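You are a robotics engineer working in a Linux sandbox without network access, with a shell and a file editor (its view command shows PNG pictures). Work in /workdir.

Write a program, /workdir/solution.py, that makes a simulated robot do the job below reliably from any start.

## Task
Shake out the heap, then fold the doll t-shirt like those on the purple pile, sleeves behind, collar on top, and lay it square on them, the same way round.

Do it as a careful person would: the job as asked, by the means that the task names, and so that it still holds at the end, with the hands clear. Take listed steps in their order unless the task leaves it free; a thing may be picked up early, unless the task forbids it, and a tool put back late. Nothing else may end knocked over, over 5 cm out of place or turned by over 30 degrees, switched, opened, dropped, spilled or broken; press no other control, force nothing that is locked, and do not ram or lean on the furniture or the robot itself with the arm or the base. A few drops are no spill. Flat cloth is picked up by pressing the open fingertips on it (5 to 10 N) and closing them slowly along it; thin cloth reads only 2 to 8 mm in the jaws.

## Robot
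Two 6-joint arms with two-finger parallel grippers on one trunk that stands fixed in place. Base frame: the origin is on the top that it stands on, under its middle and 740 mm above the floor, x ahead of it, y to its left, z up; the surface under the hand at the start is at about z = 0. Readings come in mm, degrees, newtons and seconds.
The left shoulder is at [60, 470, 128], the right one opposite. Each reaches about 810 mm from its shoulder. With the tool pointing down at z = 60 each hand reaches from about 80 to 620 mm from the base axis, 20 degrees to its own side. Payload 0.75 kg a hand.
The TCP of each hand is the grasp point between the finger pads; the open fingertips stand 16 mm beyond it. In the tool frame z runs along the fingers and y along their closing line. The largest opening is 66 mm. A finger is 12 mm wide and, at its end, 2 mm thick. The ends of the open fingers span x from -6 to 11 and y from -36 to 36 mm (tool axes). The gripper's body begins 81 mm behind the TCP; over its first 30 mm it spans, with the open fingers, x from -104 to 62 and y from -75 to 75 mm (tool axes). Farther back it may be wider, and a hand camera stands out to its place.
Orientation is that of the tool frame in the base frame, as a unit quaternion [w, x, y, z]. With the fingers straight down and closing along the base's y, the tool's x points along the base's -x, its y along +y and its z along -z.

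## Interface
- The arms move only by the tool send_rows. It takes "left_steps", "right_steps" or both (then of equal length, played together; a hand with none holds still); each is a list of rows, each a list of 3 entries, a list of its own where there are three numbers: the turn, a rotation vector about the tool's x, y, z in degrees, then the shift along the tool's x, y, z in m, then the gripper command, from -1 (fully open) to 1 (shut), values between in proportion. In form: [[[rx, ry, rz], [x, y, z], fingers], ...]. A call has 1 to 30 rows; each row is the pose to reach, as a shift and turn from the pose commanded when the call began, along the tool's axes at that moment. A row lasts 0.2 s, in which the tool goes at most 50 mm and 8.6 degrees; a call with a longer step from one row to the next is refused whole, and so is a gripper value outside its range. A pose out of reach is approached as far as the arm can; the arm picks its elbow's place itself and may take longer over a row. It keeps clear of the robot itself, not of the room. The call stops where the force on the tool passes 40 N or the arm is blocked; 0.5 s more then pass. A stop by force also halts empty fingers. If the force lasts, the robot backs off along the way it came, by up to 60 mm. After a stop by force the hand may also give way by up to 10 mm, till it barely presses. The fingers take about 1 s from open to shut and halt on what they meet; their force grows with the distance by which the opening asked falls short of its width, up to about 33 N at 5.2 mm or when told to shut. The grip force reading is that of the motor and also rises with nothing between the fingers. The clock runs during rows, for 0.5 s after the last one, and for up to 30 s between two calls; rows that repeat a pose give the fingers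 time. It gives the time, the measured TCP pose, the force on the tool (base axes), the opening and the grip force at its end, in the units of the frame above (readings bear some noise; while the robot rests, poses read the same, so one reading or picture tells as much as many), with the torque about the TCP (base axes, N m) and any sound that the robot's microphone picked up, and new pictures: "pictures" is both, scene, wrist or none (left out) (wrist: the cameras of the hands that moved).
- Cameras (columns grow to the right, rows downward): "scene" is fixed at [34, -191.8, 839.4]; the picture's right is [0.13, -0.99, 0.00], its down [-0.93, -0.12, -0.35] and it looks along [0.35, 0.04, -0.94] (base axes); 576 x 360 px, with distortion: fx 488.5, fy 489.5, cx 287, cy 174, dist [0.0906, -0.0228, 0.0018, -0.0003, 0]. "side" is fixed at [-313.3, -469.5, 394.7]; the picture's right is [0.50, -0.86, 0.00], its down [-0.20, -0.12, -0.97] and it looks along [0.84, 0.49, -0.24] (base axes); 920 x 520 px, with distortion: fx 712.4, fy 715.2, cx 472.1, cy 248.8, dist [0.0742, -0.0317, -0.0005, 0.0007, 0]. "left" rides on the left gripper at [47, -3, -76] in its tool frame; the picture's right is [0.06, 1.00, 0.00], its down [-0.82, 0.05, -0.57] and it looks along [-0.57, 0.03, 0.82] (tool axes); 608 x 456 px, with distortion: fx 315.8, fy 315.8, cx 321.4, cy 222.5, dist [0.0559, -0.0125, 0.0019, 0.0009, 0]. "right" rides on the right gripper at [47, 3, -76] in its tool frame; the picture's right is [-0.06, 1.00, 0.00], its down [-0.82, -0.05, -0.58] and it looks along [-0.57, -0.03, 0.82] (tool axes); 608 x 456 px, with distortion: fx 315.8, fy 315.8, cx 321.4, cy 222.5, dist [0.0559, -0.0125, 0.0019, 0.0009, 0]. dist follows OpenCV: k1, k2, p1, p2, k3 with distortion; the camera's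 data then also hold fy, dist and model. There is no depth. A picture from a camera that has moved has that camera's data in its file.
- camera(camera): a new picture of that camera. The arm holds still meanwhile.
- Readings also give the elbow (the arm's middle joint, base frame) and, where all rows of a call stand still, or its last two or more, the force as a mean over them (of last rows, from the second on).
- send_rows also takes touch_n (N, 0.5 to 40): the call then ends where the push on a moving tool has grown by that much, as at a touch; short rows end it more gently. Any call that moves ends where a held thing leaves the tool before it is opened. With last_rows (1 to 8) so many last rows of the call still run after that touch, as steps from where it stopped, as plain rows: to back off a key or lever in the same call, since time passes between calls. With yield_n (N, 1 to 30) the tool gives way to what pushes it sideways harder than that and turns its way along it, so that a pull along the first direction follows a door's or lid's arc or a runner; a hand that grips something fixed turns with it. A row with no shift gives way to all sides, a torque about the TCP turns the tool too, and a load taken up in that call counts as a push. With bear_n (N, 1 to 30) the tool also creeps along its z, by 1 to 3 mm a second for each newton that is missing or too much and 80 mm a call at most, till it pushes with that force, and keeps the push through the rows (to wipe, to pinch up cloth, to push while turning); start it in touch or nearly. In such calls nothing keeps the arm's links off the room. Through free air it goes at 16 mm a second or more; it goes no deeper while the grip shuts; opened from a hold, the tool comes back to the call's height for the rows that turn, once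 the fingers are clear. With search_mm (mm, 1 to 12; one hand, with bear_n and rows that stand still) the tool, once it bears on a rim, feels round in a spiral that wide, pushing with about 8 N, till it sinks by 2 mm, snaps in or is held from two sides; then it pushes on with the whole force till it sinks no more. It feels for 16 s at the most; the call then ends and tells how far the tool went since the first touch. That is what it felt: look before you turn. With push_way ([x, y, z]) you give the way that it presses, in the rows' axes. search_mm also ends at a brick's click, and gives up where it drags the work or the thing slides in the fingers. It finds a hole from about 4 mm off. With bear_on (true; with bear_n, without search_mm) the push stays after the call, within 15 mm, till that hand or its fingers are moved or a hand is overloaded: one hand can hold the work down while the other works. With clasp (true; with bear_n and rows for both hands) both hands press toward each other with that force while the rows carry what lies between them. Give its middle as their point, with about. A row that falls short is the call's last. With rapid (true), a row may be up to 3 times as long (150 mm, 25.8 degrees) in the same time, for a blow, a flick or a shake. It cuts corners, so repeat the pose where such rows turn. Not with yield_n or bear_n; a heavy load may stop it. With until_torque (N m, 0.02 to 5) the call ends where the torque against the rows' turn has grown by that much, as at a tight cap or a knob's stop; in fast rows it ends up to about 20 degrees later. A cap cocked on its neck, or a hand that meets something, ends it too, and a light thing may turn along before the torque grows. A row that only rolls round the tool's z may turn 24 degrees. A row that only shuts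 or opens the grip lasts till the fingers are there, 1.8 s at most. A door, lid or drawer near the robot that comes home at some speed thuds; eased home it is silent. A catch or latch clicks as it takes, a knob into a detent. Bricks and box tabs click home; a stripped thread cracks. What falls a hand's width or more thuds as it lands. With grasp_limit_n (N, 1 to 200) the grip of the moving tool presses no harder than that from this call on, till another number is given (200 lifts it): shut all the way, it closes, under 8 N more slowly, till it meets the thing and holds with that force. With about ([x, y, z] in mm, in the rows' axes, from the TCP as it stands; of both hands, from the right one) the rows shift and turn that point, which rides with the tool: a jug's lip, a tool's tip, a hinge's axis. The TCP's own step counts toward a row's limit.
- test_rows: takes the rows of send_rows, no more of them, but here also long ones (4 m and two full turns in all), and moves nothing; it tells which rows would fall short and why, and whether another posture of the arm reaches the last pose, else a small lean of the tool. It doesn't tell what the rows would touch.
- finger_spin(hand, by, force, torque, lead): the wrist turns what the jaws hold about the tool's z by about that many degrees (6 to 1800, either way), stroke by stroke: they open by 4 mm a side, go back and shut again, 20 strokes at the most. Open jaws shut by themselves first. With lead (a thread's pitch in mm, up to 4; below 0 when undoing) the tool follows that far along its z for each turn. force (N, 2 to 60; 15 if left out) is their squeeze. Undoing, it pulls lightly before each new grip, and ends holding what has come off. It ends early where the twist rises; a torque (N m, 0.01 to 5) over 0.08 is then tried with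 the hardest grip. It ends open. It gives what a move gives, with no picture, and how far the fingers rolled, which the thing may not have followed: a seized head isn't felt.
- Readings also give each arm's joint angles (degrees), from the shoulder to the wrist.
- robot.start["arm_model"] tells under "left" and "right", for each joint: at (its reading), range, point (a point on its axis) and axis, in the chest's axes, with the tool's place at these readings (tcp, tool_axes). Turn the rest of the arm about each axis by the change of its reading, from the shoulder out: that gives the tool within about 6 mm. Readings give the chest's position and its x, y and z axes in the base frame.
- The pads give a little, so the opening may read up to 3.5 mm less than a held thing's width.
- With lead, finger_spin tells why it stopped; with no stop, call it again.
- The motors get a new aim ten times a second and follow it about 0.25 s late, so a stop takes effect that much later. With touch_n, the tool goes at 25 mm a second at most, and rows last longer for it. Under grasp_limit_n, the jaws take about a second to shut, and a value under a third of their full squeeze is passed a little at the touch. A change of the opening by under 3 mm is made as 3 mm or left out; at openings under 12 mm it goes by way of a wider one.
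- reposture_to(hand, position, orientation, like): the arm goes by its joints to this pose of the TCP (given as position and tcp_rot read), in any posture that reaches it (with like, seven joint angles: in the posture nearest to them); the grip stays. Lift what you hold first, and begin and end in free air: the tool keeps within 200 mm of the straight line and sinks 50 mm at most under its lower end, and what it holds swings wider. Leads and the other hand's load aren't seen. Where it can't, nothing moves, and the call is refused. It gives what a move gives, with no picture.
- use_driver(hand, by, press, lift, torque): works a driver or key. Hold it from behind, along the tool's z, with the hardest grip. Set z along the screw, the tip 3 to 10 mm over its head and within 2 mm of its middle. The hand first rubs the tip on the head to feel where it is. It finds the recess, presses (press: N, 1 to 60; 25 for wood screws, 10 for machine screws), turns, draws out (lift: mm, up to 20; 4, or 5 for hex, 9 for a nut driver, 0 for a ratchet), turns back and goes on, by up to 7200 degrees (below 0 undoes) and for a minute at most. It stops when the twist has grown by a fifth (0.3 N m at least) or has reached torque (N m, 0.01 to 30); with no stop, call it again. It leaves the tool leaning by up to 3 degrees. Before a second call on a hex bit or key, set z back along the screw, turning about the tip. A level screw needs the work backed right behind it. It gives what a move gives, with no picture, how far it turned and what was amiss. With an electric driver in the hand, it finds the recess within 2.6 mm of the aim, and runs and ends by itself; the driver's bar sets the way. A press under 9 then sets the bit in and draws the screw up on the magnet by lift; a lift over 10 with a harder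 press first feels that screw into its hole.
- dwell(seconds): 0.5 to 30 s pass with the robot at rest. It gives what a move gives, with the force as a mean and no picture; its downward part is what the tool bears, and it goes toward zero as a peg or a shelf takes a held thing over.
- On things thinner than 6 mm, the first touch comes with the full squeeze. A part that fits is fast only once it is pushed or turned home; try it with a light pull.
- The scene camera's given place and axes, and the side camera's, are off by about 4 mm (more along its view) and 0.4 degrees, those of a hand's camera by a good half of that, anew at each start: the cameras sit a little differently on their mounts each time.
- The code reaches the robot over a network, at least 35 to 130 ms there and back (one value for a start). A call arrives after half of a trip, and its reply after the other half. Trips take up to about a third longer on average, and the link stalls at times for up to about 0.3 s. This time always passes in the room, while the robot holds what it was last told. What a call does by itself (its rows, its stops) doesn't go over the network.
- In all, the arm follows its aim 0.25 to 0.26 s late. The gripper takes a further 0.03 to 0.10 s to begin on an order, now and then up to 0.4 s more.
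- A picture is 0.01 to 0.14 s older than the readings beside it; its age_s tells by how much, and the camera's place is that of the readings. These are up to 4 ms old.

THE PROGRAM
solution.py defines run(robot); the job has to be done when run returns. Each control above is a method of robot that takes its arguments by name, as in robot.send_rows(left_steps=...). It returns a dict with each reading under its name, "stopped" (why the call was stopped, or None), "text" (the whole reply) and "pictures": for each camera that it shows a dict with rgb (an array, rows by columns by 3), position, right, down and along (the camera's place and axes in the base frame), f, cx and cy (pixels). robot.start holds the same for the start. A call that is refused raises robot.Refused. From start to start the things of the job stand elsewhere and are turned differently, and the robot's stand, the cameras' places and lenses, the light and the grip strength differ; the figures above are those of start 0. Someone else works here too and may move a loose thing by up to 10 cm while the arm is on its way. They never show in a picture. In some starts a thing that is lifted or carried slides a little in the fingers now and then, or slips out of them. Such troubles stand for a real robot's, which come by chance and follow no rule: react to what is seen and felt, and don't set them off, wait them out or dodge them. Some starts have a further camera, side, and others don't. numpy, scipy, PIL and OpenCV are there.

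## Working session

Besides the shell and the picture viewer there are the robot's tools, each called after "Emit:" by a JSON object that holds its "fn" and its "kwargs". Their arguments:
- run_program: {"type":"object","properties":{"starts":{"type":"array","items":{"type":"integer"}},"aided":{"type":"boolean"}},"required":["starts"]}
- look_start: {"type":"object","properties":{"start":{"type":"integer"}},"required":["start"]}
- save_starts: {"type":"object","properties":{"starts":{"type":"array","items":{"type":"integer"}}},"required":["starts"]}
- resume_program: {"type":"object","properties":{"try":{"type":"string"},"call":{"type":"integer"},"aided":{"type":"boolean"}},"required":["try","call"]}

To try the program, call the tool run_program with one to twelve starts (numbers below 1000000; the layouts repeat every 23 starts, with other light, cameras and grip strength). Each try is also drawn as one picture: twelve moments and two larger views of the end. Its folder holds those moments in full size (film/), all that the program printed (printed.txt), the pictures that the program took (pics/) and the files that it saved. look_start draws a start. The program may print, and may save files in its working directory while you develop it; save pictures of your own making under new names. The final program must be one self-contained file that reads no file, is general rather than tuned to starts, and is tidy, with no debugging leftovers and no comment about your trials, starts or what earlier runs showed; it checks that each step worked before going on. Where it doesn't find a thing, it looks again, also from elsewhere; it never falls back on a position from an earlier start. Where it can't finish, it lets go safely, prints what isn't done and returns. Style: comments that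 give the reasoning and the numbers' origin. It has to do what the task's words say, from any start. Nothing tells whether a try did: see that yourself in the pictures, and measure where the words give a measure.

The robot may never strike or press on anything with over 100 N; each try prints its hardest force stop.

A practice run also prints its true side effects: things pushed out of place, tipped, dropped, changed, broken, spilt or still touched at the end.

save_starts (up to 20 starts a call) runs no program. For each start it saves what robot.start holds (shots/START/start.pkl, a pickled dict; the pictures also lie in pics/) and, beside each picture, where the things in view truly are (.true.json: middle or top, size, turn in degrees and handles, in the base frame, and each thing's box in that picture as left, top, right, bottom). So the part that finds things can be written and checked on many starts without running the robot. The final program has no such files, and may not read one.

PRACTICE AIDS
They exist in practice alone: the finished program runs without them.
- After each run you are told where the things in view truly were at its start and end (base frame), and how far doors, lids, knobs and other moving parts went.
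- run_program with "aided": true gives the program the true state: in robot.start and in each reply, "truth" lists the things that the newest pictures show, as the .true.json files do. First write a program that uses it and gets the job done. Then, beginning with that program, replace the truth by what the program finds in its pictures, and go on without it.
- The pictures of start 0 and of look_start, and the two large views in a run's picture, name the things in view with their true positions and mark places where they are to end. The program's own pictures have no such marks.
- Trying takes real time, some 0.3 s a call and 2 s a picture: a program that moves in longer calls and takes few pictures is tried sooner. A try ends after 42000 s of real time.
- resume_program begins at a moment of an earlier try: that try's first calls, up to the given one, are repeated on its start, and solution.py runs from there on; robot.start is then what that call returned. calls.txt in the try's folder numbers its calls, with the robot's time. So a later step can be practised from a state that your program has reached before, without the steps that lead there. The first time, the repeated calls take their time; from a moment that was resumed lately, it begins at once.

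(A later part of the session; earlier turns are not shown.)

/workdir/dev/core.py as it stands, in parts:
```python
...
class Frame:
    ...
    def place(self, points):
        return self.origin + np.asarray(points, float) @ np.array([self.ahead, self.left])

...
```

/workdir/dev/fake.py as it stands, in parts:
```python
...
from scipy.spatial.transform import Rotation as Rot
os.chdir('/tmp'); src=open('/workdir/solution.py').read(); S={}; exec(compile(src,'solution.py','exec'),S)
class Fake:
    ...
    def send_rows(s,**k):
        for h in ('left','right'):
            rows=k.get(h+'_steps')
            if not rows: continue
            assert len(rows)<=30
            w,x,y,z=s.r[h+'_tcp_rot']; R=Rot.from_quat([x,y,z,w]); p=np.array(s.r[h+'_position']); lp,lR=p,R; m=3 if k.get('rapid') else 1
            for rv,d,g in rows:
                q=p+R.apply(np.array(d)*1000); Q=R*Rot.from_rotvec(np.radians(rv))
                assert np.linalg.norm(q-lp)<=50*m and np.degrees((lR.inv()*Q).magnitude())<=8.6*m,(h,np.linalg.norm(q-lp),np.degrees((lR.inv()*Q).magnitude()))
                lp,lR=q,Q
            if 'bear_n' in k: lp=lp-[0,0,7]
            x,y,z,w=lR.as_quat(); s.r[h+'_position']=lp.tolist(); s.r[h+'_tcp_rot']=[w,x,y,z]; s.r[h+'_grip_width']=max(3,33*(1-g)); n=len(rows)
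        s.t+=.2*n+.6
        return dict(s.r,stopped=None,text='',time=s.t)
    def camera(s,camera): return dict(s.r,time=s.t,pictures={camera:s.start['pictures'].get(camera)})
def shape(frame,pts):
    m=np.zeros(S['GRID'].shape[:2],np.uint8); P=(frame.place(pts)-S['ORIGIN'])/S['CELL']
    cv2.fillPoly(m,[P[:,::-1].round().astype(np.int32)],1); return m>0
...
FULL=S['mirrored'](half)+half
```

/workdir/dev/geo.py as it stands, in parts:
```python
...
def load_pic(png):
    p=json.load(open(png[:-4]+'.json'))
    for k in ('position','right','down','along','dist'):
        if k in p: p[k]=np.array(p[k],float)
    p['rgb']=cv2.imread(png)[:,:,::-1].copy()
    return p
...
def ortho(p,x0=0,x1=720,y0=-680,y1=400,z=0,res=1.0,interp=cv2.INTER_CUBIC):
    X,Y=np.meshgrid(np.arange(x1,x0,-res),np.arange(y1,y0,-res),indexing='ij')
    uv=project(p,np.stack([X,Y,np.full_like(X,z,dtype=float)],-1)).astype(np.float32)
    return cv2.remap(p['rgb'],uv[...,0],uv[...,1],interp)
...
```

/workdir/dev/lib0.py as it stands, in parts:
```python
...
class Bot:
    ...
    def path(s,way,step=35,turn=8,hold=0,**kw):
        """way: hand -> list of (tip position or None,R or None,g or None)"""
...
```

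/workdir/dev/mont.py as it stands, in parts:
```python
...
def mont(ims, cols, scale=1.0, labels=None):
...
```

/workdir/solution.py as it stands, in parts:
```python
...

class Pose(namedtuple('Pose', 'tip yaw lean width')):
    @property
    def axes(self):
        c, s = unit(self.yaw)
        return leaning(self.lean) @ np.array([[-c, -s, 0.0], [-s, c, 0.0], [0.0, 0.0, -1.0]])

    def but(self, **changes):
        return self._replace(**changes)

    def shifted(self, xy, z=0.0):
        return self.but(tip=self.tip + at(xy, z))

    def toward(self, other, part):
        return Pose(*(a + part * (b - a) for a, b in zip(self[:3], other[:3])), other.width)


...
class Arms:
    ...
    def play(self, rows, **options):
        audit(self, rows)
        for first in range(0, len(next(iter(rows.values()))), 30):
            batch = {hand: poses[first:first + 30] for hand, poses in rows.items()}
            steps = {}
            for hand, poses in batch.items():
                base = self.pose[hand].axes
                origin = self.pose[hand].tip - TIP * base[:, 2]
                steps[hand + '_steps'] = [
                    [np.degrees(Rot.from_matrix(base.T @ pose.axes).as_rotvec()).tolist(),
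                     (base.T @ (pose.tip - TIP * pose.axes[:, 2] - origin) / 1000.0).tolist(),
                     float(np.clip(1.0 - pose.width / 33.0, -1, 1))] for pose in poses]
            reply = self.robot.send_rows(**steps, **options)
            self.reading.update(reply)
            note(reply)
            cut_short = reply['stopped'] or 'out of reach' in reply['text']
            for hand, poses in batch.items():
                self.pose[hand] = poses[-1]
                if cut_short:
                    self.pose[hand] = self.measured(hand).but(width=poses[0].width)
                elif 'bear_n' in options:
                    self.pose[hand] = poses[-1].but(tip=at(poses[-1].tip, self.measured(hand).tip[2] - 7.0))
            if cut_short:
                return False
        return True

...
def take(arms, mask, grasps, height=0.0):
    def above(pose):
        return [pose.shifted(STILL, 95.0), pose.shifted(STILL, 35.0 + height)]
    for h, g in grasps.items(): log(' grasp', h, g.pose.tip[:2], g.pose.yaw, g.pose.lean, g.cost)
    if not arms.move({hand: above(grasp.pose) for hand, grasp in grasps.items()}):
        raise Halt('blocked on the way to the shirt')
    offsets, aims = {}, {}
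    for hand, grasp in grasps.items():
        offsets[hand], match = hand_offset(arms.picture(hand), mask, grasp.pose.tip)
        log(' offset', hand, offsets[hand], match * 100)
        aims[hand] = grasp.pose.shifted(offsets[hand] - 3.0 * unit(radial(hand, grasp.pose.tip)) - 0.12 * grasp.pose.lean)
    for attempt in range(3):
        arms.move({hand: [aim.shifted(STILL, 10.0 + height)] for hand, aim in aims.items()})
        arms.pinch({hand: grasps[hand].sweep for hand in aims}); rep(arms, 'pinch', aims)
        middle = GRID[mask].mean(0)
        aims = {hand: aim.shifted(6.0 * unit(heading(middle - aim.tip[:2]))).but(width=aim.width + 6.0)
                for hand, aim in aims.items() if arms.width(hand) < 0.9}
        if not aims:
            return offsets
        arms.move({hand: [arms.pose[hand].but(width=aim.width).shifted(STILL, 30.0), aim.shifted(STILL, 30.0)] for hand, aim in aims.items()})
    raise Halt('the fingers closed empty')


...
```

```bash
cd /workdir; cat > dev/cover.py <<'E'
import pickle,glob,numpy as np,cv2,sys
sys.path.insert(0,'/workdir/dev')
from fake import S,FULL
F=S['Frame']; pr=S['project']
def frac(p,pts,z):
    u,v=pr(p,np.c_[pts,np.full(len(pts),z)]); h,w=p['rgb'].shape[:2]; return ((u>0)&(v>0)&(u<w-1)&(v<h-1)).mean()
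def box(f,a0,a1,b): return f.place([(a,c) for a in np.linspace(a0,a1,7) for c in np.linspace(-b,b,7)])
SP=F((370,96),74); RW=F((648,12),19)
out=[];blues=[]
for n in list(range(26))+list(range(100,160)):
    s=pickle.load(open(f'/workdir/shots/{n}/start.pkl','rb')); p=s['pictures']['scene']; P=S['PILES'][n%23]
    r=[frac(p,box(SP,-25,8,80),3),frac(p,box(SP,-350,-270,135),3),frac(p,box(SP,-150,-60,205),3),frac(p,box(RW,-25,8,80),8),frac(p,box(F(RW.place([-452,0]),19),-90,90,90),65),frac(p,box(F(P[:2],P[2]),-85,85,80),35),frac(p,box(F(P[:2],P[2]),-85,85,80),65)]
    if min(r)<0.9: print(n,np.round(p['position']),np.round(r,2), 'side' in s['pictures'])
E
python3 dev/cover.py | sed 's/  */ /g'
```

```text
8 [ -23. -96. 1033.] [1. 1. 1. 1. 1. 0.9 0.9] True
9 [ 86. 110. 1049.] [1. 1. 1. 1. 1. 0.7 0.6] True
10 [ 84. -134. 853.] [1. 1. 1. 0.8 1. 1. 1. ] True
12 [ 151. 14. 1066.] [1. 1. 1. 1. 1. 0.9 0.9] True
14 [118. -69. 849.] [1. 1. 1. 1. 1. 1. 0.9] True
15 [ 349. -224. 837.] [1. 0.9 1. 0.5 1. 0.1 0.1] True
17 [ 166. -5. 1096.] [1. 1. 1. 1. 1. 0.9 0.8] True
22 [ 78. -211. 856.] [1. 1. 1. 0.8 1. 1. 1. ] True
24 [ -7. -98. 994.] [1. 1. 1. 1. 1. 0.9 0.9] True
25 [254. -61. 889.] [0. 1. 0.9 0.5 1. 1. 1. ] True
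104 [ 72. -6. 1054.] [1. 1. 1. 1. 1. 0.9 0.9] True
116 [ 86. -108. 848.] [1. 1. 1. 0.9 1. 1. 1. ] True
118 [ 188. 107. 1076.] [1. 1. 1. 0.9 1. 1. 0.9] True
120 [-66. 3. 995.] [1. 1. 1. 1. 1. 1. 0.9] True
121 [ 156. 182. 1064.] [1. 1. 1. 0.7 1. 1. 0.9] True
134 [ 147. 66. 1052.] [1. 1. 1. 1. 1. 0.4 0.3] True
138 [ 8. 24. 1012.] [1. 1. 1. 1. 1. 0.8 0.7] True
152 [ 129. 98. 1052.] [1. 1. 1. 1. 1. 0.2 0.1] True
153 [171. -99. 857.] [1. 1. 1. 0. 1. 1. 1.] True
159 [364. -92. 865.] [1. 1. 0.9 0. 1. 1. 1. ] True
```

```bash
cd /workdir; cat dev/geo.py | head -14; cat > dev/t2.py <<'E'
import sys,glob; sys.path.insert(0,'/workdir/dev')
from fake import S; from geo import *; from mont import mont
F=S['Frame']; G=S['GRID']; ims=[];lab=[]
for s in (46,47,48,49,50,53,54,58,60,62,65,66):
    P=S['PILES'][s%23]; T=F(P[:2],P[2]); o=''
    for f in sorted(glob.glob(f'/workdir/runs/027_start{s}/pics/*_right.png'))[1:3]:
        p=load_pic(f); v=S['View'](p,33.)
        patch=min(S['patches'](v),key=lambda q:np.linalg.norm(G[q].mean(0)-T.origin))
        fr,m=S['fit_pile'](v,patch); o+=f" {np.round(fr.origin-T.origin)} {S['wrap'](fr.angle-T.angle):.0f} m={m:.1f} |"
        if s in(46,48,65): ims.append(p['rgb'][:,:,::-1]); lab.append(str(s))
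    print(s,o)
cv2.imwrite('/workdir/view/a.png',mont(ims,6,.45,lab))
E
python3 dev/t2.py
```

```text
import numpy as np, cv2, json, pickle, glob
def load_pic(png):
    p=json.load(open(png[:-4]+'.json'))
    for k in ('position','right','down','along','dist'):
        if k in p: p[k]=np.array(p[k],float)
    p['rgb']=cv2.imread(png)[:,:,::-1].copy()
    return p
def project(p,P):
    d=np.asarray(P,float)-p['position']
    z=d@p['along']; z=np.where(z<1,1,z)
    x=d@p['right']/z; y=d@p['down']/z
    k1,k2,p1,p2,k3=p.get('dist',np.zeros(5))
    r2=np.minimum(x*x+y*y,2.5)
    s=1+k1*r2+k2*r2*r2+k3*r2**3
46  [-13.  -2.] 2 m=3.1 | [-7.  9.] 2 m=2.6 |
47  [ -1. -14.] 1 m=2.8 | [-5. -8.] 1 m=3.1 |
48  [12.  1.] -8 m=3.7 | [10. -3.] -2 m=3.6 |
49  [  0. -23.] -2 m=3.4 | [ -6. -26.] -2 m=3.3 |
50  [-10.   7.] 1 m=2.8 | [-0. 14.] 2 m=2.8 |
53  [5. 0.] -3 m=2.9 | [ 2. -4.] -1 m=2.9 |
54  [-5.  0.] -4 m=2.8 | [-7. -2.] -3 m=3.3 |
58  [ 16. -19.] -1 m=3.1 | [  3. -23.] -2 m=3.0 |
60  [-11.  -2.] 1 m=2.7 | [-6. 13.] 1 m=2.8 |
62  [-12.   4.] -2 m=2.6 | [-8. 14.] -1 m=2.5 |
65  [-9.  9.] 1 m=2.9 | [-5.  8.] 1 m=3.3 |
66  [-8.  0.] 2 m=3.0 | [0. 9.] 2 m=3.1 |
```

View /workdir/view/a.png

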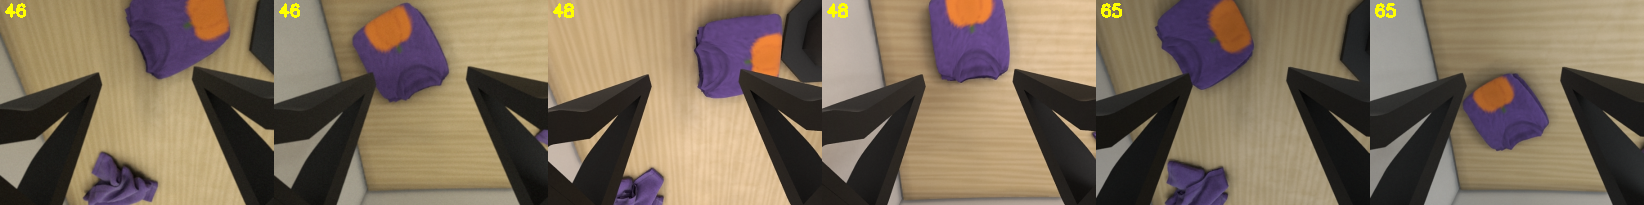

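```bash
cd /workdir; for s in 11 7; do head -14 runs/026_start$s/log.txt | cut -c1-200; done; ls runs/026_start11/pics/*.png | head -12 | tr '\n' ' '; python3 - <<'E'
import sys,glob; sys.path.insert(0,'/workdir/dev')
from geo import *; from mont import mont
import re
ims=[];lab=[]
for s in (11,7,10,3,0,2):
    d=f'/workdir/runs/026_start{s}/'
    L=open(d+'log.txt').read().split('\n')
    g=[re.match(r' grasp \w+ \[\s*(\S+)\s+(\S+)\s*\] (\S+)',l) for l in L if l.startswith(' grasp')][:2]
    c=(np.array([float(g[0][1]),float(g[0][2])])+np.array([float(g[1][1]),float(g[1][2])]))/2
    box=(c[0]-130,c[0]+130,c[1]-130,c[1]+130); res=.8
    im=ortho(load_pic(d+'pics/002_scene.png'),*box,3,res)[:,:,::-1].copy(); im=(255*(im/255.)**.6).astype(np.uint8)
    for m in g:
        p=np.array([float(m[1]),float(m[2])]); a=np.radians(float(m[3])+90); u=21*np.array([np.cos(a),np.sin(a)])
        px=lambda q:(int((box[3]-q[1])/res),int((box[1]-q[0])/res))
        cv2.line(im,px(p-u),px(p+u),(0,255,255),1)
    ims.append(im); lab.append(str(s))
for s in (11,7):
    for f in sorted(glob.glob(f'/workdir/runs/026_start{s}/pics/*_scene.png'))[2:5]:
        im=ortho(load_pic(f),110,570,-300,160,3,1.415)[:,:,::-1]; ims.append((255*(im/255.)**.7).astype(np.uint8)); lab.append(str(s))
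cv2.imwrite('/workdir/view/a.png',mont(ims,6,1,lab))
E
```

```text
layout 11
LOOK oc=[[303, -243, 2], [355, -249, 21], [445, -305, 3], [393, -95, 1]] neck=[459, -256, 8] open=0.26 top=62.0
 grasp left [ 386. -114.] -50.0 [ 19.3 -23. ] 30.0
 grasp right [ 458. -286.] -10.0 [ 4.9 -0.9] 29.4
 offset left [-4. -0.] 89.0
 offset right [-4.  6.] 94.4
pinch t=17.4 | l [ 377 -122    6] e=[ -4 -16   7] w=3.7 j=[-9 43 18][  9  44 -18] | r [ 451 -275    3] e=[0 2 7] w=0.7 j=[-4 51 40][-4 52 40]
pinch t=23.9 | r [ 447 -266    5] e=[-1  6  7] w=1.7 j=[-4 52 41][-4 52 41]
shaken t=34.7 | l [324 125 363] e=[  4  -2 -17] w=3.4 j=[ 19  89 -42][-18  92  41] | r [ 318 -215  376] e=[-2  2 -4] w=1.7 j=[ 20 105 -49][ 21 105 -50]
laid t=40.9 | l [156  50   6] e=[ 5 -2 -6] w=3.4 j=[ 4 60 59][ -4  62 -59] | r [486 -39  11] e=[-4  0 -1] w=1.7 j=[   0   72 -120][   0   72 -120]
LOOK oc=[[189, -86, 9], [426, -126, 8], [452, -35, 7], [146, 64, 4]] neck=[344, 103, 2] open=0.61 top=39.0
lying [355.8 110.7] 80.0 3.4 | [ 311.2 -109.1] 81.0 2.5 | 78.5 224.2
smoothed t=61.7 | l [356  76   6] e=[ 5 -8  7] w=62.6 j=[ 42  42 -90][-41  42  89] | r [ 295 -198   13] e=[3 9 7] w=61.5 j=[ 56  24 -89][ 54  25 -89]
LOOK oc=[[167, -201, 8], [406, -230, 10], [447, -42, 20], [151, 40, 1]] neck=[345, 105, 2] open=0.89 top=23.0
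layout 7
LOOK oc=[[328, -270, 2], [380, -259, 21], [482, -285, 3], [368, -101, 1]] neck=[480, -234, 8] open=0.26 top=62.0
 grasp left [ 360. -120.] -30.0 [ 26. -15.] 29.6
 grasp right [ 478. -270.] 90.0 [-0.  5.] 28.7
 offset left [-2. 10.] 96.6
 offset right [-0. -2.] 92.9
pinch t=11.6 | l [ 364 -103   -1] e=[ 8 -1  7] w=1.3 j=[-25  52  50][ 24  50 -51] | r [ 481 -274    2] e=[1 0 7] w=4.2 j=[  5  58 -70][  5  58 -70]
shaken t=21.1 | l [324 122 376] e=[ 4 -5 -4] w=1.3 j=[ 17  93 -41][-18  92  41] | r [ 321 -219  375] e=[ 1 -2 -5] w=4.2 j=[ 20 105 -50][ 21 105 -50]
laid t=27.3 | l [156  57  11] e=[ 6  5 -1] w=1.0 j=[ 3 63 59][ -4  62 -59] | r [491 -43  10] e=[ 0 -4 -2] w=3.8 j=[   0   72 -120][   0   72 -120]
LOOK oc=[[174, -71, 2], [419, -134, 9], [493, -47, 19], [159, 59, 13]] neck=[369, 81, 8] open=0.6 top=34.0
lying [397.2  75.1] 66.0 3.4 | [ 296.6 -119.3] 78.0 3.9 | 62.6 218.9
smoothed t=43.8 | l [391  47   6] e=[ 6 -3  7] w=62.1 j=[ 35  60 -94][-36  59  95] | r [ 254 -216    7] e=[9 3 7] w=61.8 j=[ 26  15 -37][ 25  16 -36]
LOOK oc=[[128, -170, 2], [363, -241, 8], [512, -41, 10], [152, 68, 13]] neck=[366, 82, 4] open=0.92 top=27.0
lying [372.7  88. ] 70.6 3.0 | [ 246.8 -223.9] 75.6 5.5 | 68.0 336.3
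runs/026_start11/pics/000_left.png runs/026_start11/pics/000_right.png runs/026_start11/pics/000_scene.png runs/026_start11/pics/000_side.png runs/026_start11/pics/002_scene.png runs/026_start11/pics/004_left.png runs/026_start11/pics/005_right.png runs/026_start11/pics/024_scene.png runs/026_start11/pics/029_scene.png runs/026_start11/pics/031_left.png runs/026_start11/pics/032_right.png runs/026_start11/pics/042_scene.png 
```

View /workdir/view/a.png

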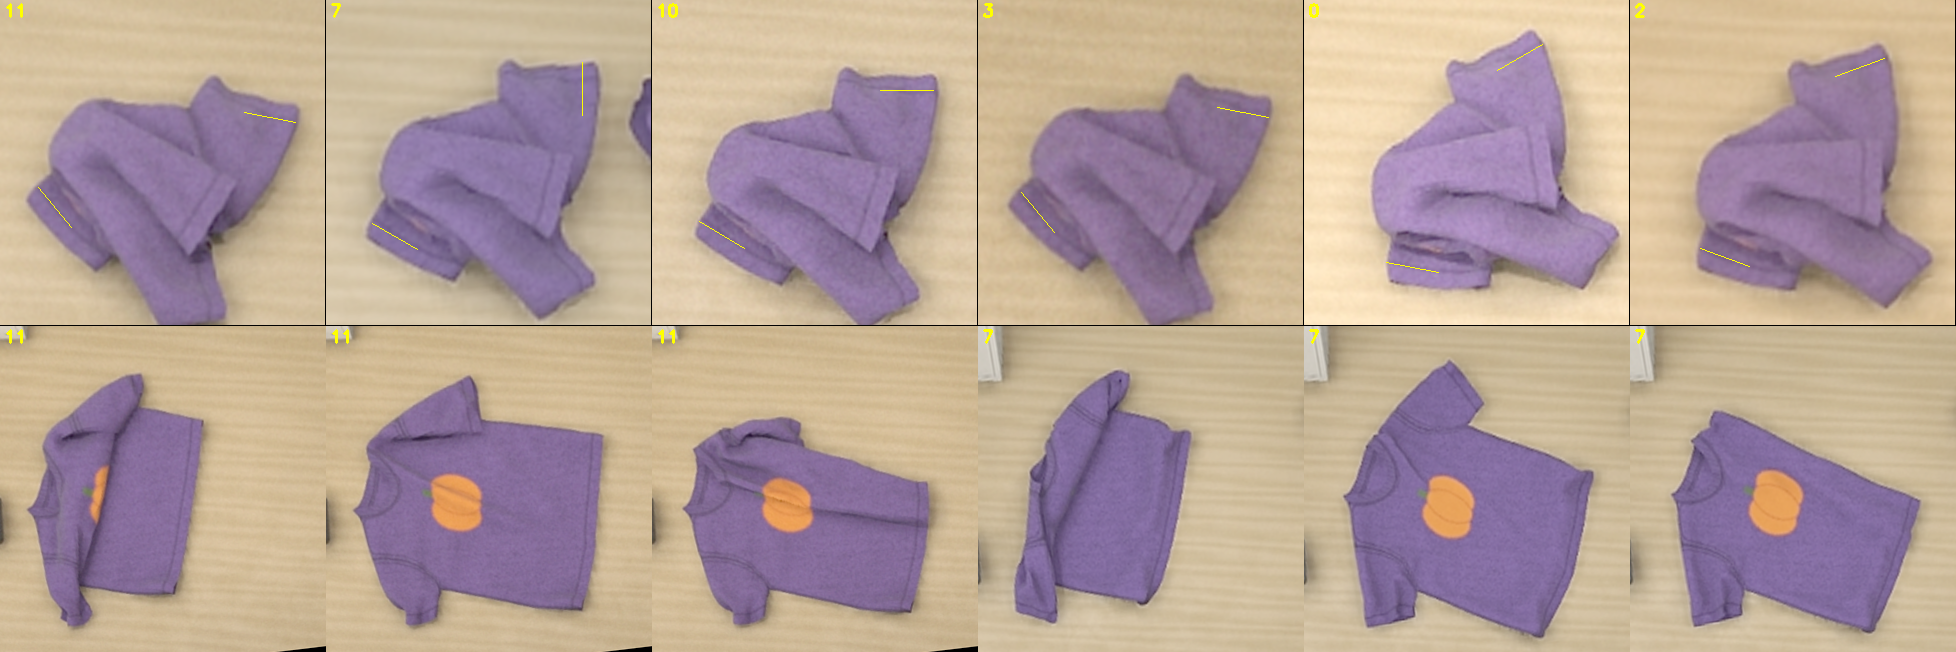

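```bash
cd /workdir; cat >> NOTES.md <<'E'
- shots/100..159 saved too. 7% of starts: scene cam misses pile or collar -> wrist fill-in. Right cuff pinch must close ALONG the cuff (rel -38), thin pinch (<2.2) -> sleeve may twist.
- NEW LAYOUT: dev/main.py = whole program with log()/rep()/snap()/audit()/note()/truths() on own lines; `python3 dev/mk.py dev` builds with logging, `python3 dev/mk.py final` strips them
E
cat > dev/main.py <<'E'
"""Shake out a doll t-shirt, fold it like those on the pile and lay it square on them.

The heap is lifted by its sleeves, shaken, laid face up and smoothed. Both sides are tucked under, which leaves a strip
with the sleeves behind. The strip is then lifted at its waist and drawn over the pile, which halves it, collar on top.
Folds in this cloth spring open unless two hands lead them, and the left hand cannot reach the pile's place, so the
pile is pushed to the strip for that step and pushed back afterwards.

Lengths are in mm and angles in degrees, in the base frame, unless a comment says otherwise.
"""
from collections import namedtuple

import cv2
import numpy as np
from scipy.spatial.transform import Rotation as Rot

#DEBUG


class Halt(Exception):
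    """A step did not work."""


# ---------------------------------------------------------------- geometry
UP = np.array([0.0, 0.0, 1.0])
NIL = np.zeros(2)


def unit(deg):
    return np.array([np.cos(np.radians(deg)), np.sin(np.radians(deg))])


def heading(v):
    return float(np.degrees(np.arctan2(v[1], v[0])))


def wrap(deg):
    return (deg + 180.0) % 360.0 - 180.0


def at(xy, z):
    return np.array([xy[0], xy[1], float(z)])


def leaning(lean):
    return cv2.Rodrigues(np.radians([lean[1], -lean[0], 0.0]))[0]


class Frame:
    """A place on the table. For a shirt, ahead is the way from hem to collar; its coordinates are (ahead, left)."""

    def __init__(self, origin, angle):
        self.origin, self.angle = np.array(origin, float), wrap(angle)
        self.ahead, self.left = unit(angle), unit(angle + 90.0)

    def place(self, points):
        return self.origin + np.asarray(points, float) @ np.array([self.ahead, self.left])

    def local(self, points):
        return (np.asarray(points, float) - self.origin) @ np.array([self.ahead, self.left]).T

    def toward(self, other, part):
        return Frame(self.origin + part * (other.origin - self.origin), self.angle + part * wrap(other.angle - self.angle))

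    def miss(self, other):
        """How far the other frame is off: ahead, to the left and in angle."""
        return np.append(self.local(other.origin), wrap(other.angle - self.angle))


class Pose(namedtuple('Pose', 'tip yaw lean width')):
    """A hand's pose: the point between the fingertips, the way that its camera faces (across the closing line), the
    tilt from straight down as a vector toward where the fingers point, and the opening."""

    @property
    def axes(self):
        c, s = unit(self.yaw)
        return leaning(self.lean) @ np.array([[-c, -s, 0.0], [-s, c, 0.0], [0.0, 0.0, -1.0]])

    def but(self, **changes):
        return self._replace(**changes)

    def shifted(self, xy, z=0.0):
        return self.but(tip=self.tip + at(xy, z))

    def raised(self, z):
        return self.shifted(NIL, z)

    def toward(self, other, part):
        return Pose(*(a + part * (b - a) for a, b in zip(self[:3], other[:3])), other.width)


# ---------------------------------------------------------------- the arms and their room
HANDS = ('left', 'right')
TIP, WIDEST = 16.0, 66.0  # fingertips beyond the TCP, and the largest opening, as specified
SHOULDER = {'left': np.array([60.0, 470.0, 128.0]), 'right': np.array([60.0, -470.0, 128.0])}
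UPPER_ARM, FOREARM, HAND = 306.0, 300.0, 216.0  # link lengths of the arm model; HAND is wrist to fingertips
# Balls (centre in tool axes from the fingertips, radius) that cover fingers, rail, camera, motor and wrist.
HAND_BALLS = np.array([[0, 0, -20, 18], [0, 20, -60, 25], [0, -20, -60, 25], [0, 48, -108, 30], [0, -48, -108, 30],
                       [0, 0, -115, 42], [52, 0, -92, 18], [-95, 0, -135, 38], [0, 0, -170, 42], [0, 0, -216, 48]], float)
# The workplace's fixtures: its two walls, the foot of the mast at the origin, and the right arm's base plate.
BACK_WALL, SIDE_WALL, MAST_FOOT, BASE_PLATE = 690.0, -630.0, 55.0, 105.0


def radial(hand, xy):
    return heading(np.asarray(xy[:2]) - SHOULDER[hand][:2])


def elbow_of(hand, wrist):
    d = wrist - SHOULDER[hand]
    r, span = np.hypot(d[0], d[1]), np.linalg.norm(d)
    cosine = (span ** 2 + UPPER_ARM ** 2 - FOREARM ** 2) / (2 * span * UPPER_ARM)
    rise = np.arctan2(d[2], r) + np.arccos(np.clip(cosine, -1, 1))
    return SHOULDER[hand] + UPPER_ARM * at(d[:2] / r * np.cos(rise), np.sin(rise))


def wrist_angles(hand, pose):
    """The wrist's bend, the tool's roll, and how far the tool dips under the forearm's line."""
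    _, closing, along = pose.axes.T
    wrist = pose.tip - HAND * along
    forearm = (wrist - elbow_of(hand, wrist)) / FOREARM
    dip = along @ np.cross(at(unit(radial(hand, wrist) + 90.0), 0.0), forearm)
    hinge = np.cross(forearm, along)
    return np.degrees([np.arccos(np.clip(along @ forearm, -1, 1)),
                       np.arctan2(np.cross(hinge, closing) @ along, hinge @ closing), np.arcsin(np.clip(dip, -1, 1))])


def strain(hand, pose):
    """0 where the arm takes the pose with ease, else roughly how many mm it is beyond that."""
    axes = pose.axes
    wrist = pose.tip - HAND * axes[:, 2]
    elbow = elbow_of(hand, wrist)
    bend, _, dip = wrist_angles(hand, pose)
    lowest = (pose.tip[2] + HAND_BALLS[3:, :3] @ axes[2] - HAND_BALLS[3:, 3]).min()
    excess = (np.linalg.norm(wrist - SHOULDER[hand]) - 585.0,  # 20 short of the stretched arm
              150.0 - np.linalg.norm((wrist - SHOULDER[hand])[:2]),  # nearer, the hand meets its own arm
              4.0 * (bend - 120.0),  # the wrist's stop
              4.0 * (15.0 - dip),  # near a straight wrist the forearm spins round
              -512.0 - elbow[1], 240.0 - elbow[2],  # the elbow stays off the side wall and over the things on the table
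              22.0 - lowest)  # the hand's body stays over the cloth
    return sum(max(0.0, e) for e in excess)


def eased(hand, pose):
    """The pose, leant toward or away from the shoulder just enough to be in easy reach."""
    least = strain(hand, pose)
    best, outward = pose, unit(radial(hand, pose.tip))
    for extra in sorted(np.arange(-50.0, 76.0, 1.5), key=abs):
        if least == 0:
            break
        option = pose.but(lean=pose.lean + extra * outward)
        excess = strain(hand, option)
        if excess < least:
            least, best = excess, option
    return best


def balls(hand, pose):
    centres = pose.tip + HAND_BALLS[:, :3] @ pose.axes.T
    forearm = np.linspace(centres[-1], elbow_of(hand, centres[-1]), 5)[1:]
    return np.vstack([centres, forearm]), np.append(HAND_BALLS[:, 3], [38.0] * 4)


def clearance(left, right):
    (a, ra), (b, rb) = balls('left', left), balls('right', right)
    return (np.linalg.norm(a[:, None] - b, axis=-1) - ra[:, None] - rb).min()


def room(hand, pose):
    """The gap from hand and forearm to the walls and to the mast, which leans backward above its foot."""
    centres, radii = balls(hand, pose)
    x, y, z = centres.T
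    mast = np.hypot(x + 0.25 * np.maximum(z - 100.0, 0.0), y) - MAST_FOOT
    return (np.min([mast, y - SIDE_WALL, BACK_WALL - x], axis=0) - radii).min()


def rows_between(a, b, step, turn):
    ra, rb = a.axes, b.axes
    shift = np.linalg.norm(b.tip - a.tip - TIP * (rb[:, 2] - ra[:, 2]))
    return max(1, int(np.ceil(max(shift / step, np.degrees(Rot.from_matrix(ra.T @ rb).magnitude()) / turn))))


class Arms:
    """Moves the hands through poses. Rows count from the commanded pose, so that pose is tracked here."""

    def __init__(self, robot):
        self.robot = robot
        self.reading = dict(robot.start)
        self.pose = {hand: self.measured(hand) for hand in HANDS}

    def width(self, hand):
        return self.reading[hand + '_grip_width']

    def measured(self, hand):
        w, x, y, z = self.reading[hand + '_tcp_rot']
        axes = Rot.from_quat([x, y, z, w]).as_matrix()
        tip = np.array(self.reading[hand + '_position']) + TIP * axes[:, 2]
        lean = np.degrees(np.arccos(np.clip(-axes[2, 2], -1, 1))) * unit(heading(axes[:, 2]))
        yaw = heading(leaning(lean).T @ axes[:, 1]) - 90.0
        return Pose(tip, radial(hand, tip) + wrap(yaw - radial(hand, tip)), lean, self.width(hand))

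    def picture(self, camera):
        reply = self.robot.camera(camera=camera)
        self.reading.update(reply)
        return reply['pictures'][camera]

    def steps(self, hand, poses):
        base = self.pose[hand].axes
        origin = self.pose[hand].tip - TIP * base[:, 2]
        return [[np.degrees(Rot.from_matrix(base.T @ pose.axes).as_rotvec()).tolist(),
                 (base.T @ (pose.tip - TIP * pose.axes[:, 2] - origin) / 1000.0).tolist(),
                 float(np.clip(1.0 - 2.0 * pose.width / WIDEST, -1, 1))] for pose in poses]

    def play(self, rows, **options):
        """Send one pose a row for each hand; False where the robot stopped early."""
        audit(self, rows)
        for first in range(0, len(next(iter(rows.values()))), 30):
            batch = {hand: poses[first:first + 30] for hand, poses in rows.items()}
            try:
                reply = self.robot.send_rows(**{hand + '_steps': self.steps(hand, batch[hand]) for hand in batch}, **options)
            except self.robot.Refused as why:
                raise Halt(f'a move was refused: {why}')
            self.reading.update(reply)
            note(reply)
            cut_short = reply['stopped'] or 'out of reach' in reply['text']
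            for hand, poses in batch.items():
                self.pose[hand] = poses[-1]
                if cut_short:
                    self.pose[hand] = self.measured(hand).but(width=poses[0].width)
                elif 'bear_n' in options:  # the command has crept to about 7 mm below the touch
                    self.pose[hand] = poses[-1].but(tip=at(poses[-1].tip, self.measured(hand).tip[2] - 7.0))
            if cut_short:
                return False
        return True

    def attempt(self, ways, step=45.0, rest=0, **options):
        """Go through each hand's poses, leg by leg together, at most step mm and 8.4 degrees a row."""
        rows = {hand: [self.pose[hand]] for hand in ways}
        for leg in range(max(len(way) for way in ways.values())):
            start = {hand: rows[hand][-1] for hand in ways}
            goal = {hand: eased(hand, way[min(leg, len(way) - 1)]) for hand, way in ways.items()}
            count = max(max(rows_between(start[hand], goal[hand], 0.95 * step, 7.5),
                            int(abs(goal[hand].yaw - start[hand].yaw) / 7.5)) for hand in ways)
            for part in np.arange(1, count + 1) / count:
                last = {hand: rows[hand][-1] for hand in ways}
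                aim = {hand: eased(hand, start[hand].toward(goal[hand], part)) for hand in ways}
                pieces = max(rows_between(last[hand], aim[hand], step, 8.4) for hand in ways)
                for hand in ways:
                    rows[hand] += [last[hand].toward(aim[hand], (k + 1) / pieces) for k in range(pieces)]
        return self.play({hand: poses[1:] + poses[-1:] * rest for hand, poses in rows.items()}, **options)

    def move(self, ways, **options):
        if not self.attempt(ways, **options):
            raise Halt('a move was stopped: ' + str(self.reading['stopped'] or 'out of reach'))

    def press(self, rows, force):
        """Play rows while the fingertips bear down on what is under them."""
        down = np.mean([self.pose[hand].axes.T @ -UP for hand in rows], axis=0)
        return self.play(rows, bear_n=force, push_way=(down / np.linalg.norm(down)).tolist())

    def pinch(self, hands):
        """Gather flat cloth: a second to build up 7 N, then close slowly, with a slight shift that keeps rows short."""
        parts = [0.0] * 5 + [0.14, 0.28, 0.42, 0.56, 0.68] + [1.0] * 4
        poses = {hand: self.pose[hand] for hand in hands}
        if not self.press({hand: [pose.shifted(4.0 * part * unit(pose.yaw + 90.0)).but(width=(1 - part) * pose.width)
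                                  for part in parts] for hand, pose in poses.items()}, 7.0):
            self.press({hand: [self.pose[hand].but(width=0.0)] * 5 for hand in hands}, 7.0)


# Out of the scene camera's sight of the working area; ALOFT also bares the right side, where the pile lies.
PARK = {'left': Pose(np.array([300.0, 390.0, 190.0]), -20.0, NIL, 44.0),
        'right': Pose(np.array([380.0, -480.0, 190.0]), 0.0, NIL, 44.0)}
ALOFT = Pose(np.array([450.0, -505.0, 360.0]), 0.0, np.array([45.0, 0.0]), WIDEST)


def park(arms, aloft=False):
    """Rise over everything on the table (the full pile is 75 high), then draw aside."""
    goals = dict(PARK, right=ALOFT) if aloft else PARK
    arms.move({hand: [pose.but(tip=at(pose.tip, max(pose.tip[2], 95.0))), goals[hand]] for hand, pose in arms.pose.items()},
              step=48)


# ---------------------------------------------------------------- seeing: pictures become maps of the table
CELL = 2.0
ORIGIN = np.array([0.0, -660.0])
GRID = np.stack(np.meshgrid(np.arange(370) * CELL, np.arange(500) * CELL, indexing='ij'), -1) + ORIGIN
NOTHING = np.zeros(GRID.shape[:2], bool)


def project(picture, points):
    d = points - picture['position']
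    depth = d @ picture['along']
    x, y = d @ picture['right'] / np.maximum(depth, 1), d @ picture['down'] / np.maximum(depth, 1)
    k1, k2, p1, p2, k3 = picture.get('dist', np.zeros(5))
    r2 = np.minimum(x * x + y * y, 2.5)  # farther out the lens's polynomial would fold back into the picture
    gain = 1 + r2 * (k1 + r2 * (k2 + r2 * k3))
    u = picture['cx'] + picture['f'] * (x * gain + 2 * p1 * x * y + p2 * (r2 + 2 * x * x))
    v = picture['cy'] + picture.get('fy', picture['f']) * (y * gain + p1 * (r2 + 2 * y * y) + 2 * p2 * x * y)
    return np.where(depth > 1, u, -1).astype(np.float32), v.astype(np.float32)


class View:
    """What a picture shows of a level plane at this height. Cells that are neither cloth nor wood are unknown."""
    LAYERS = ('purple', 'orange', 'cloth', 'wood')

    def __init__(self, picture, height, offset=NIL, hidden=NOTHING):
        self.camera, self.height = np.array(picture['position']), height
        u, v = project(picture, np.dstack([GRID + offset, np.full(GRID.shape[:2], height)]))
        rgb = cv2.GaussianBlur(picture['rgb'].astype(np.float32), (0, 0), 0.6)
        self.inside = (u >= 0) & (v >= 0) & (u <= rgb.shape[1] - 1) & (v <= rgb.shape[0] - 1)
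        # Ratios of colours do not change with shade. log(blue / green) is about 0.5 on the cloth, 0 on the robot,
        # -0.3 on the wood and below -0.75 on the print; the limits lie between these.
        tone = np.log(cv2.remap(rgb, u, v, cv2.INTER_LINEAR) + 4.0)
        blue, red, shown = tone[..., 2] - tone[..., 1], tone[..., 0] - tone[..., 1], self.inside & ~hidden
        self.purple = shown & (blue > 0.14) & (red > 0.08)
        self.orange = shown & (blue < -0.58) & (red > 0.4)
        self.cloth = self.purple | (shown & (red > 0.36))
        self.wood = shown & ~self.cloth & (blue < -0.12) & (tone[..., 1] > np.log(64.0))

    @property
    def known(self):
        return self.cloth | self.wood

    def fill(self, other):
        for layer in self.LAYERS + ('inside',):
            setattr(self, layer, np.where(self.inside, getattr(self, layer), getattr(other, layer)))


def sample(field, points):
    index = np.clip(np.round((points - ORIGIN) / CELL).astype(int), 0, np.array(field.shape) - 1)
    return field[index[..., 0], index[..., 1]]


def depth_map(mask, known=True):
    """Distance to the mask's edge, positive inside. Borders with unknown cells do not count as its edge."""
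    inside, outside = (cv2.distanceTransform(m.astype(np.uint8), cv2.DIST_L2, 5) for m in (mask | np.logical_not(known), ~mask))
    return CELL * np.clip(np.where(mask, inside, -outside), -100, 100)


def blobs(mask, least):
    """The mask's connected parts of at least this area, largest first, without specks and holes."""
    mask = cv2.morphologyEx(mask.astype(np.uint8), cv2.MORPH_OPEN, cv2.getStructuringElement(cv2.MORPH_ELLIPSE, (5, 5)))
    contours = sorted(cv2.findContours(mask, cv2.RETR_EXTERNAL, cv2.CHAIN_APPROX_NONE)[0], key=cv2.contourArea, reverse=True)
    return [cv2.drawContours(np.zeros_like(mask), [contour], -1, 1, -1) > 0
            for contour in contours if cv2.contourArea(contour) * CELL ** 2 >= least]


def purple_things(view):
    return [blob for blob in blobs(view.cloth, 3000.0) if (view.purple & blob).sum() > 0.4 * blob.sum()]


def outline(mask):
    contour = max(cv2.findContours(mask.astype(np.uint8), cv2.RETR_EXTERNAL, cv2.CHAIN_APPROX_NONE)[0], key=len)
    return contour[:, 0, ::-1] * CELL + ORIGIN


def offset_between(view, other, xy, radius, reach):
    """The shift from where one view has the cloth round xy to where the other has it, and how well they then agree.

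    Arms and cameras are each off by some mm. A hand's camera shares its hand's error, so its view is the one to aim by.
    """
    cells = int(reach / CELL)
    seen = (other.purple.astype(np.float32) - other.wood - other.orange) * (np.linalg.norm(GRID - xy[:2], axis=-1) < radius)
    i, j = np.nonzero(seen)
    if not len(i):
        return NIL, 0.0
    known = view.known & (view.purple | view.orange | view.wood)
    expected = np.pad(np.clip(depth_map(view.purple, known) / 4.0, -1, 1) * known, cells).astype(np.float32)
    window = np.s_[i.min():i.max() + 1 + 2 * cells, j.min():j.max() + 1 + 2 * cells]
    seen = seen[i.min():i.max() + 1, j.min():j.max() + 1]
    overlap = cv2.matchTemplate(np.abs(expected[window]), np.abs(seen), cv2.TM_CCORR)
    score = cv2.matchTemplate(expected[window], seen, cv2.TM_CCORR) / np.maximum(overlap, 0.3 * len(i))
    shifts = -CELL * np.stack(np.meshgrid(*[np.arange(-cells, cells + 1)] * 2, indexing='ij'), -1)
    # Along a straight edge all shifts fit alike; the small price on length then picks the shortest.
    best = np.unravel_index(np.argmax(score - 0.09 * (shifts ** 2).sum(-1) / reach ** 2), score.shape)
    return shifts[best], float(score[best])


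def overlook(arms, hand, spot):
    """A picture of the spot by the hand's camera, which sees it 24 degrees off the tool's axis, just over the fingers."""
    out, distance = radial(hand, spot), np.linalg.norm(spot - SHOULDER[hand][:2])
    stand = np.clip(distance - 100.0, 260.0, 560.0)
    lean = np.degrees(np.arctan2(distance - stand, 210.0)) - 24.0
    arms.move({hand: [Pose(at(SHOULDER[hand][:2] + stand * unit(out), 210.0), out, lean * unit(out), WIDEST)]}, step=48)
    return arms.picture(hand)


# ---------------------------------------------------------------- seeing: patterns fitted to the maps
def mirrored(side):
    return [(a, -b) for a, b in reversed(side)]


def edge_points(line):
    """Points and outward normals along a line that runs anticlockwise round the cloth."""
    points, normals = [], []
    for a, b in zip(np.array(line[:-1], float), np.array(line[1:], float)):
        length = np.linalg.norm(b - a)
        count = max(2, int(length / 10))
        points += [a + (b - a) * (k + 0.5) / count for k in range(count)]
        normals += [np.array([b[1] - a[1], a[0] - b[0]]) / length] * count
    return np.array(points), np.array(normals)


def fit_edges(parts, centre, reach, angles):
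    """The frame in which lines best match the edges of their masks, and the mean misfit.

    parts holds (mask, known, line). The first line's middle is sought within reach of centre.
    """
    patterns = [edge_points(line) for _, _, line in parts]
    anchor = patterns[0][0].mean(0)
    probes = [(np.where(known, depth_map(mask, known), np.nan),
               np.vstack([points - 4 * normals, points + 4 * normals]) - anchor, np.repeat([4.0, -4.0], len(points)))
              for (mask, known, _), (points, normals) in zip(parts, patterns)]

    def misfit(spots, angle):  # a stray edge counts 15 at most and an unknown one 4, as a poor match
        turning = np.array([unit(angle), unit(angle + 90.0)])
        errors = np.hstack([np.abs(sample(depth, spots[:, None] + points @ turning) - wanted) for depth, points, wanted in probes])
        return np.nan_to_num(np.minimum(errors, 15.0), nan=4.0).mean(1)

    def best_of(centre, reach, step, choices):
        spots = centre + np.stack(np.meshgrid(*[np.arange(-reach, reach + 0.1, step)] * 2), -1).reshape(-1, 2)
        table = np.array([misfit(spots, angle) for angle in choices])
        k, n = np.unravel_index(table.argmin(), table.shape)
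        return table[k, n], spots[n], choices[k]

    _, spot, angle = best_of(centre, reach, 7.0, angles)
    cost, spot, angle = best_of(spot, 9.0, 1.5, angle + np.arange(-6.0, 6.1, 1.0))
    return Frame(Frame(spot, angle).place(-anchor), angle), float(cost)


def fit_near(parts, guess, reach, swing):
    centre = guess.place(edge_points(parts[0][2])[0].mean(0))
    return fit_edges(parts, centre, reach, guess.angle + np.arange(-swing, swing + 1.0, 6.0))


# The shirt's pattern, measured on it as it lies flat, from the middle between the collar's two points.
LENGTH, HALF_WIDTH = 338.0, 128.0
COLLAR_SIDE = [(-9.0, 18.0), (0.0, 41.0), (-20.0, 74.0)]
COLLAR = mirrored(COLLAR_SIDE) + COLLAR_SIDE
# A folded shirt of the pile and its print, from its middle. Each is 20 thick, and its face is rounded.
FOLDED_SIDE = [(74.0, 15.0), (84.0, 38.0), (72.0, 52.0), (66.0, 72.0), (40.0, 80.0), (-66.0, 73.0), (-86.0, 59.0)]
PRINT_SIDE = [(-25.0, 28.0), (-45.0, 46.0), (-72.0, 46.0), (-86.0, 32.0)]
FOLDED, PRINT = (mirrored(side) + side + mirrored(side)[:1] for side in (FOLDED_SIDE, PRINT_SIDE))
PILE_FACE, STACK_FACE = 33.0, 60.0  # height of the top face's rim, without and with the new shirt

Sight = namedtuple('Sight', 'view mask')
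Shirt = namedtuple('Shirt', 'frame length misfit')


def footprint(pile, margin):
    return (np.abs(pile.local(GRID)) < np.array([82.0, 82.0]) + margin).all(-1)


def see_shirt(arms, pile, height, spots=()):
    """The loose shirt: the largest purple thing beside the pile. A hand looks at spots that the scene camera misses."""
    park(arms)
    hidden = footprint(pile, 20.0)
    view = View(arms.picture('scene'), height, hidden=hidden)
    truths(arms, 'LOOK')
    for spot in spots:
        if sample(depth_map(view.inside), spot) < 10.0:
            hand = 'left' if spot[1] > -60.0 else 'right'
            picture = overlook(arms, hand, spot)
            offset, _ = offset_between(view, View(picture, height, hidden=hidden), spot, 230.0, 32.0)
            log(' fill', spot, offset, _)
            view.fill(View(picture, height, offset, hidden))
            park(arms)
    found = purple_things(view)
    if not found:
        raise Halt('the shirt is not to be seen')
    return Sight(view, found[0])


def see_lying(arms, pile, guess, height, left=HALF_WIDTH, right=HALF_WIDTH):
    """Find collar and hem of the shirt that lies near the guess, with its sides so far from its middle."""
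    spots = guess.place([(0.0, 0.0), (-15.0, 65.0), (-15.0, -65.0), (-LENGTH, left), (-LENGTH, -right)])
    sight = see_shirt(arms, pile, height, spots)
    collar, collar_misfit = fit_near([(sight.mask, sight.view.known, COLLAR)], guess, 42.0, 18.0)
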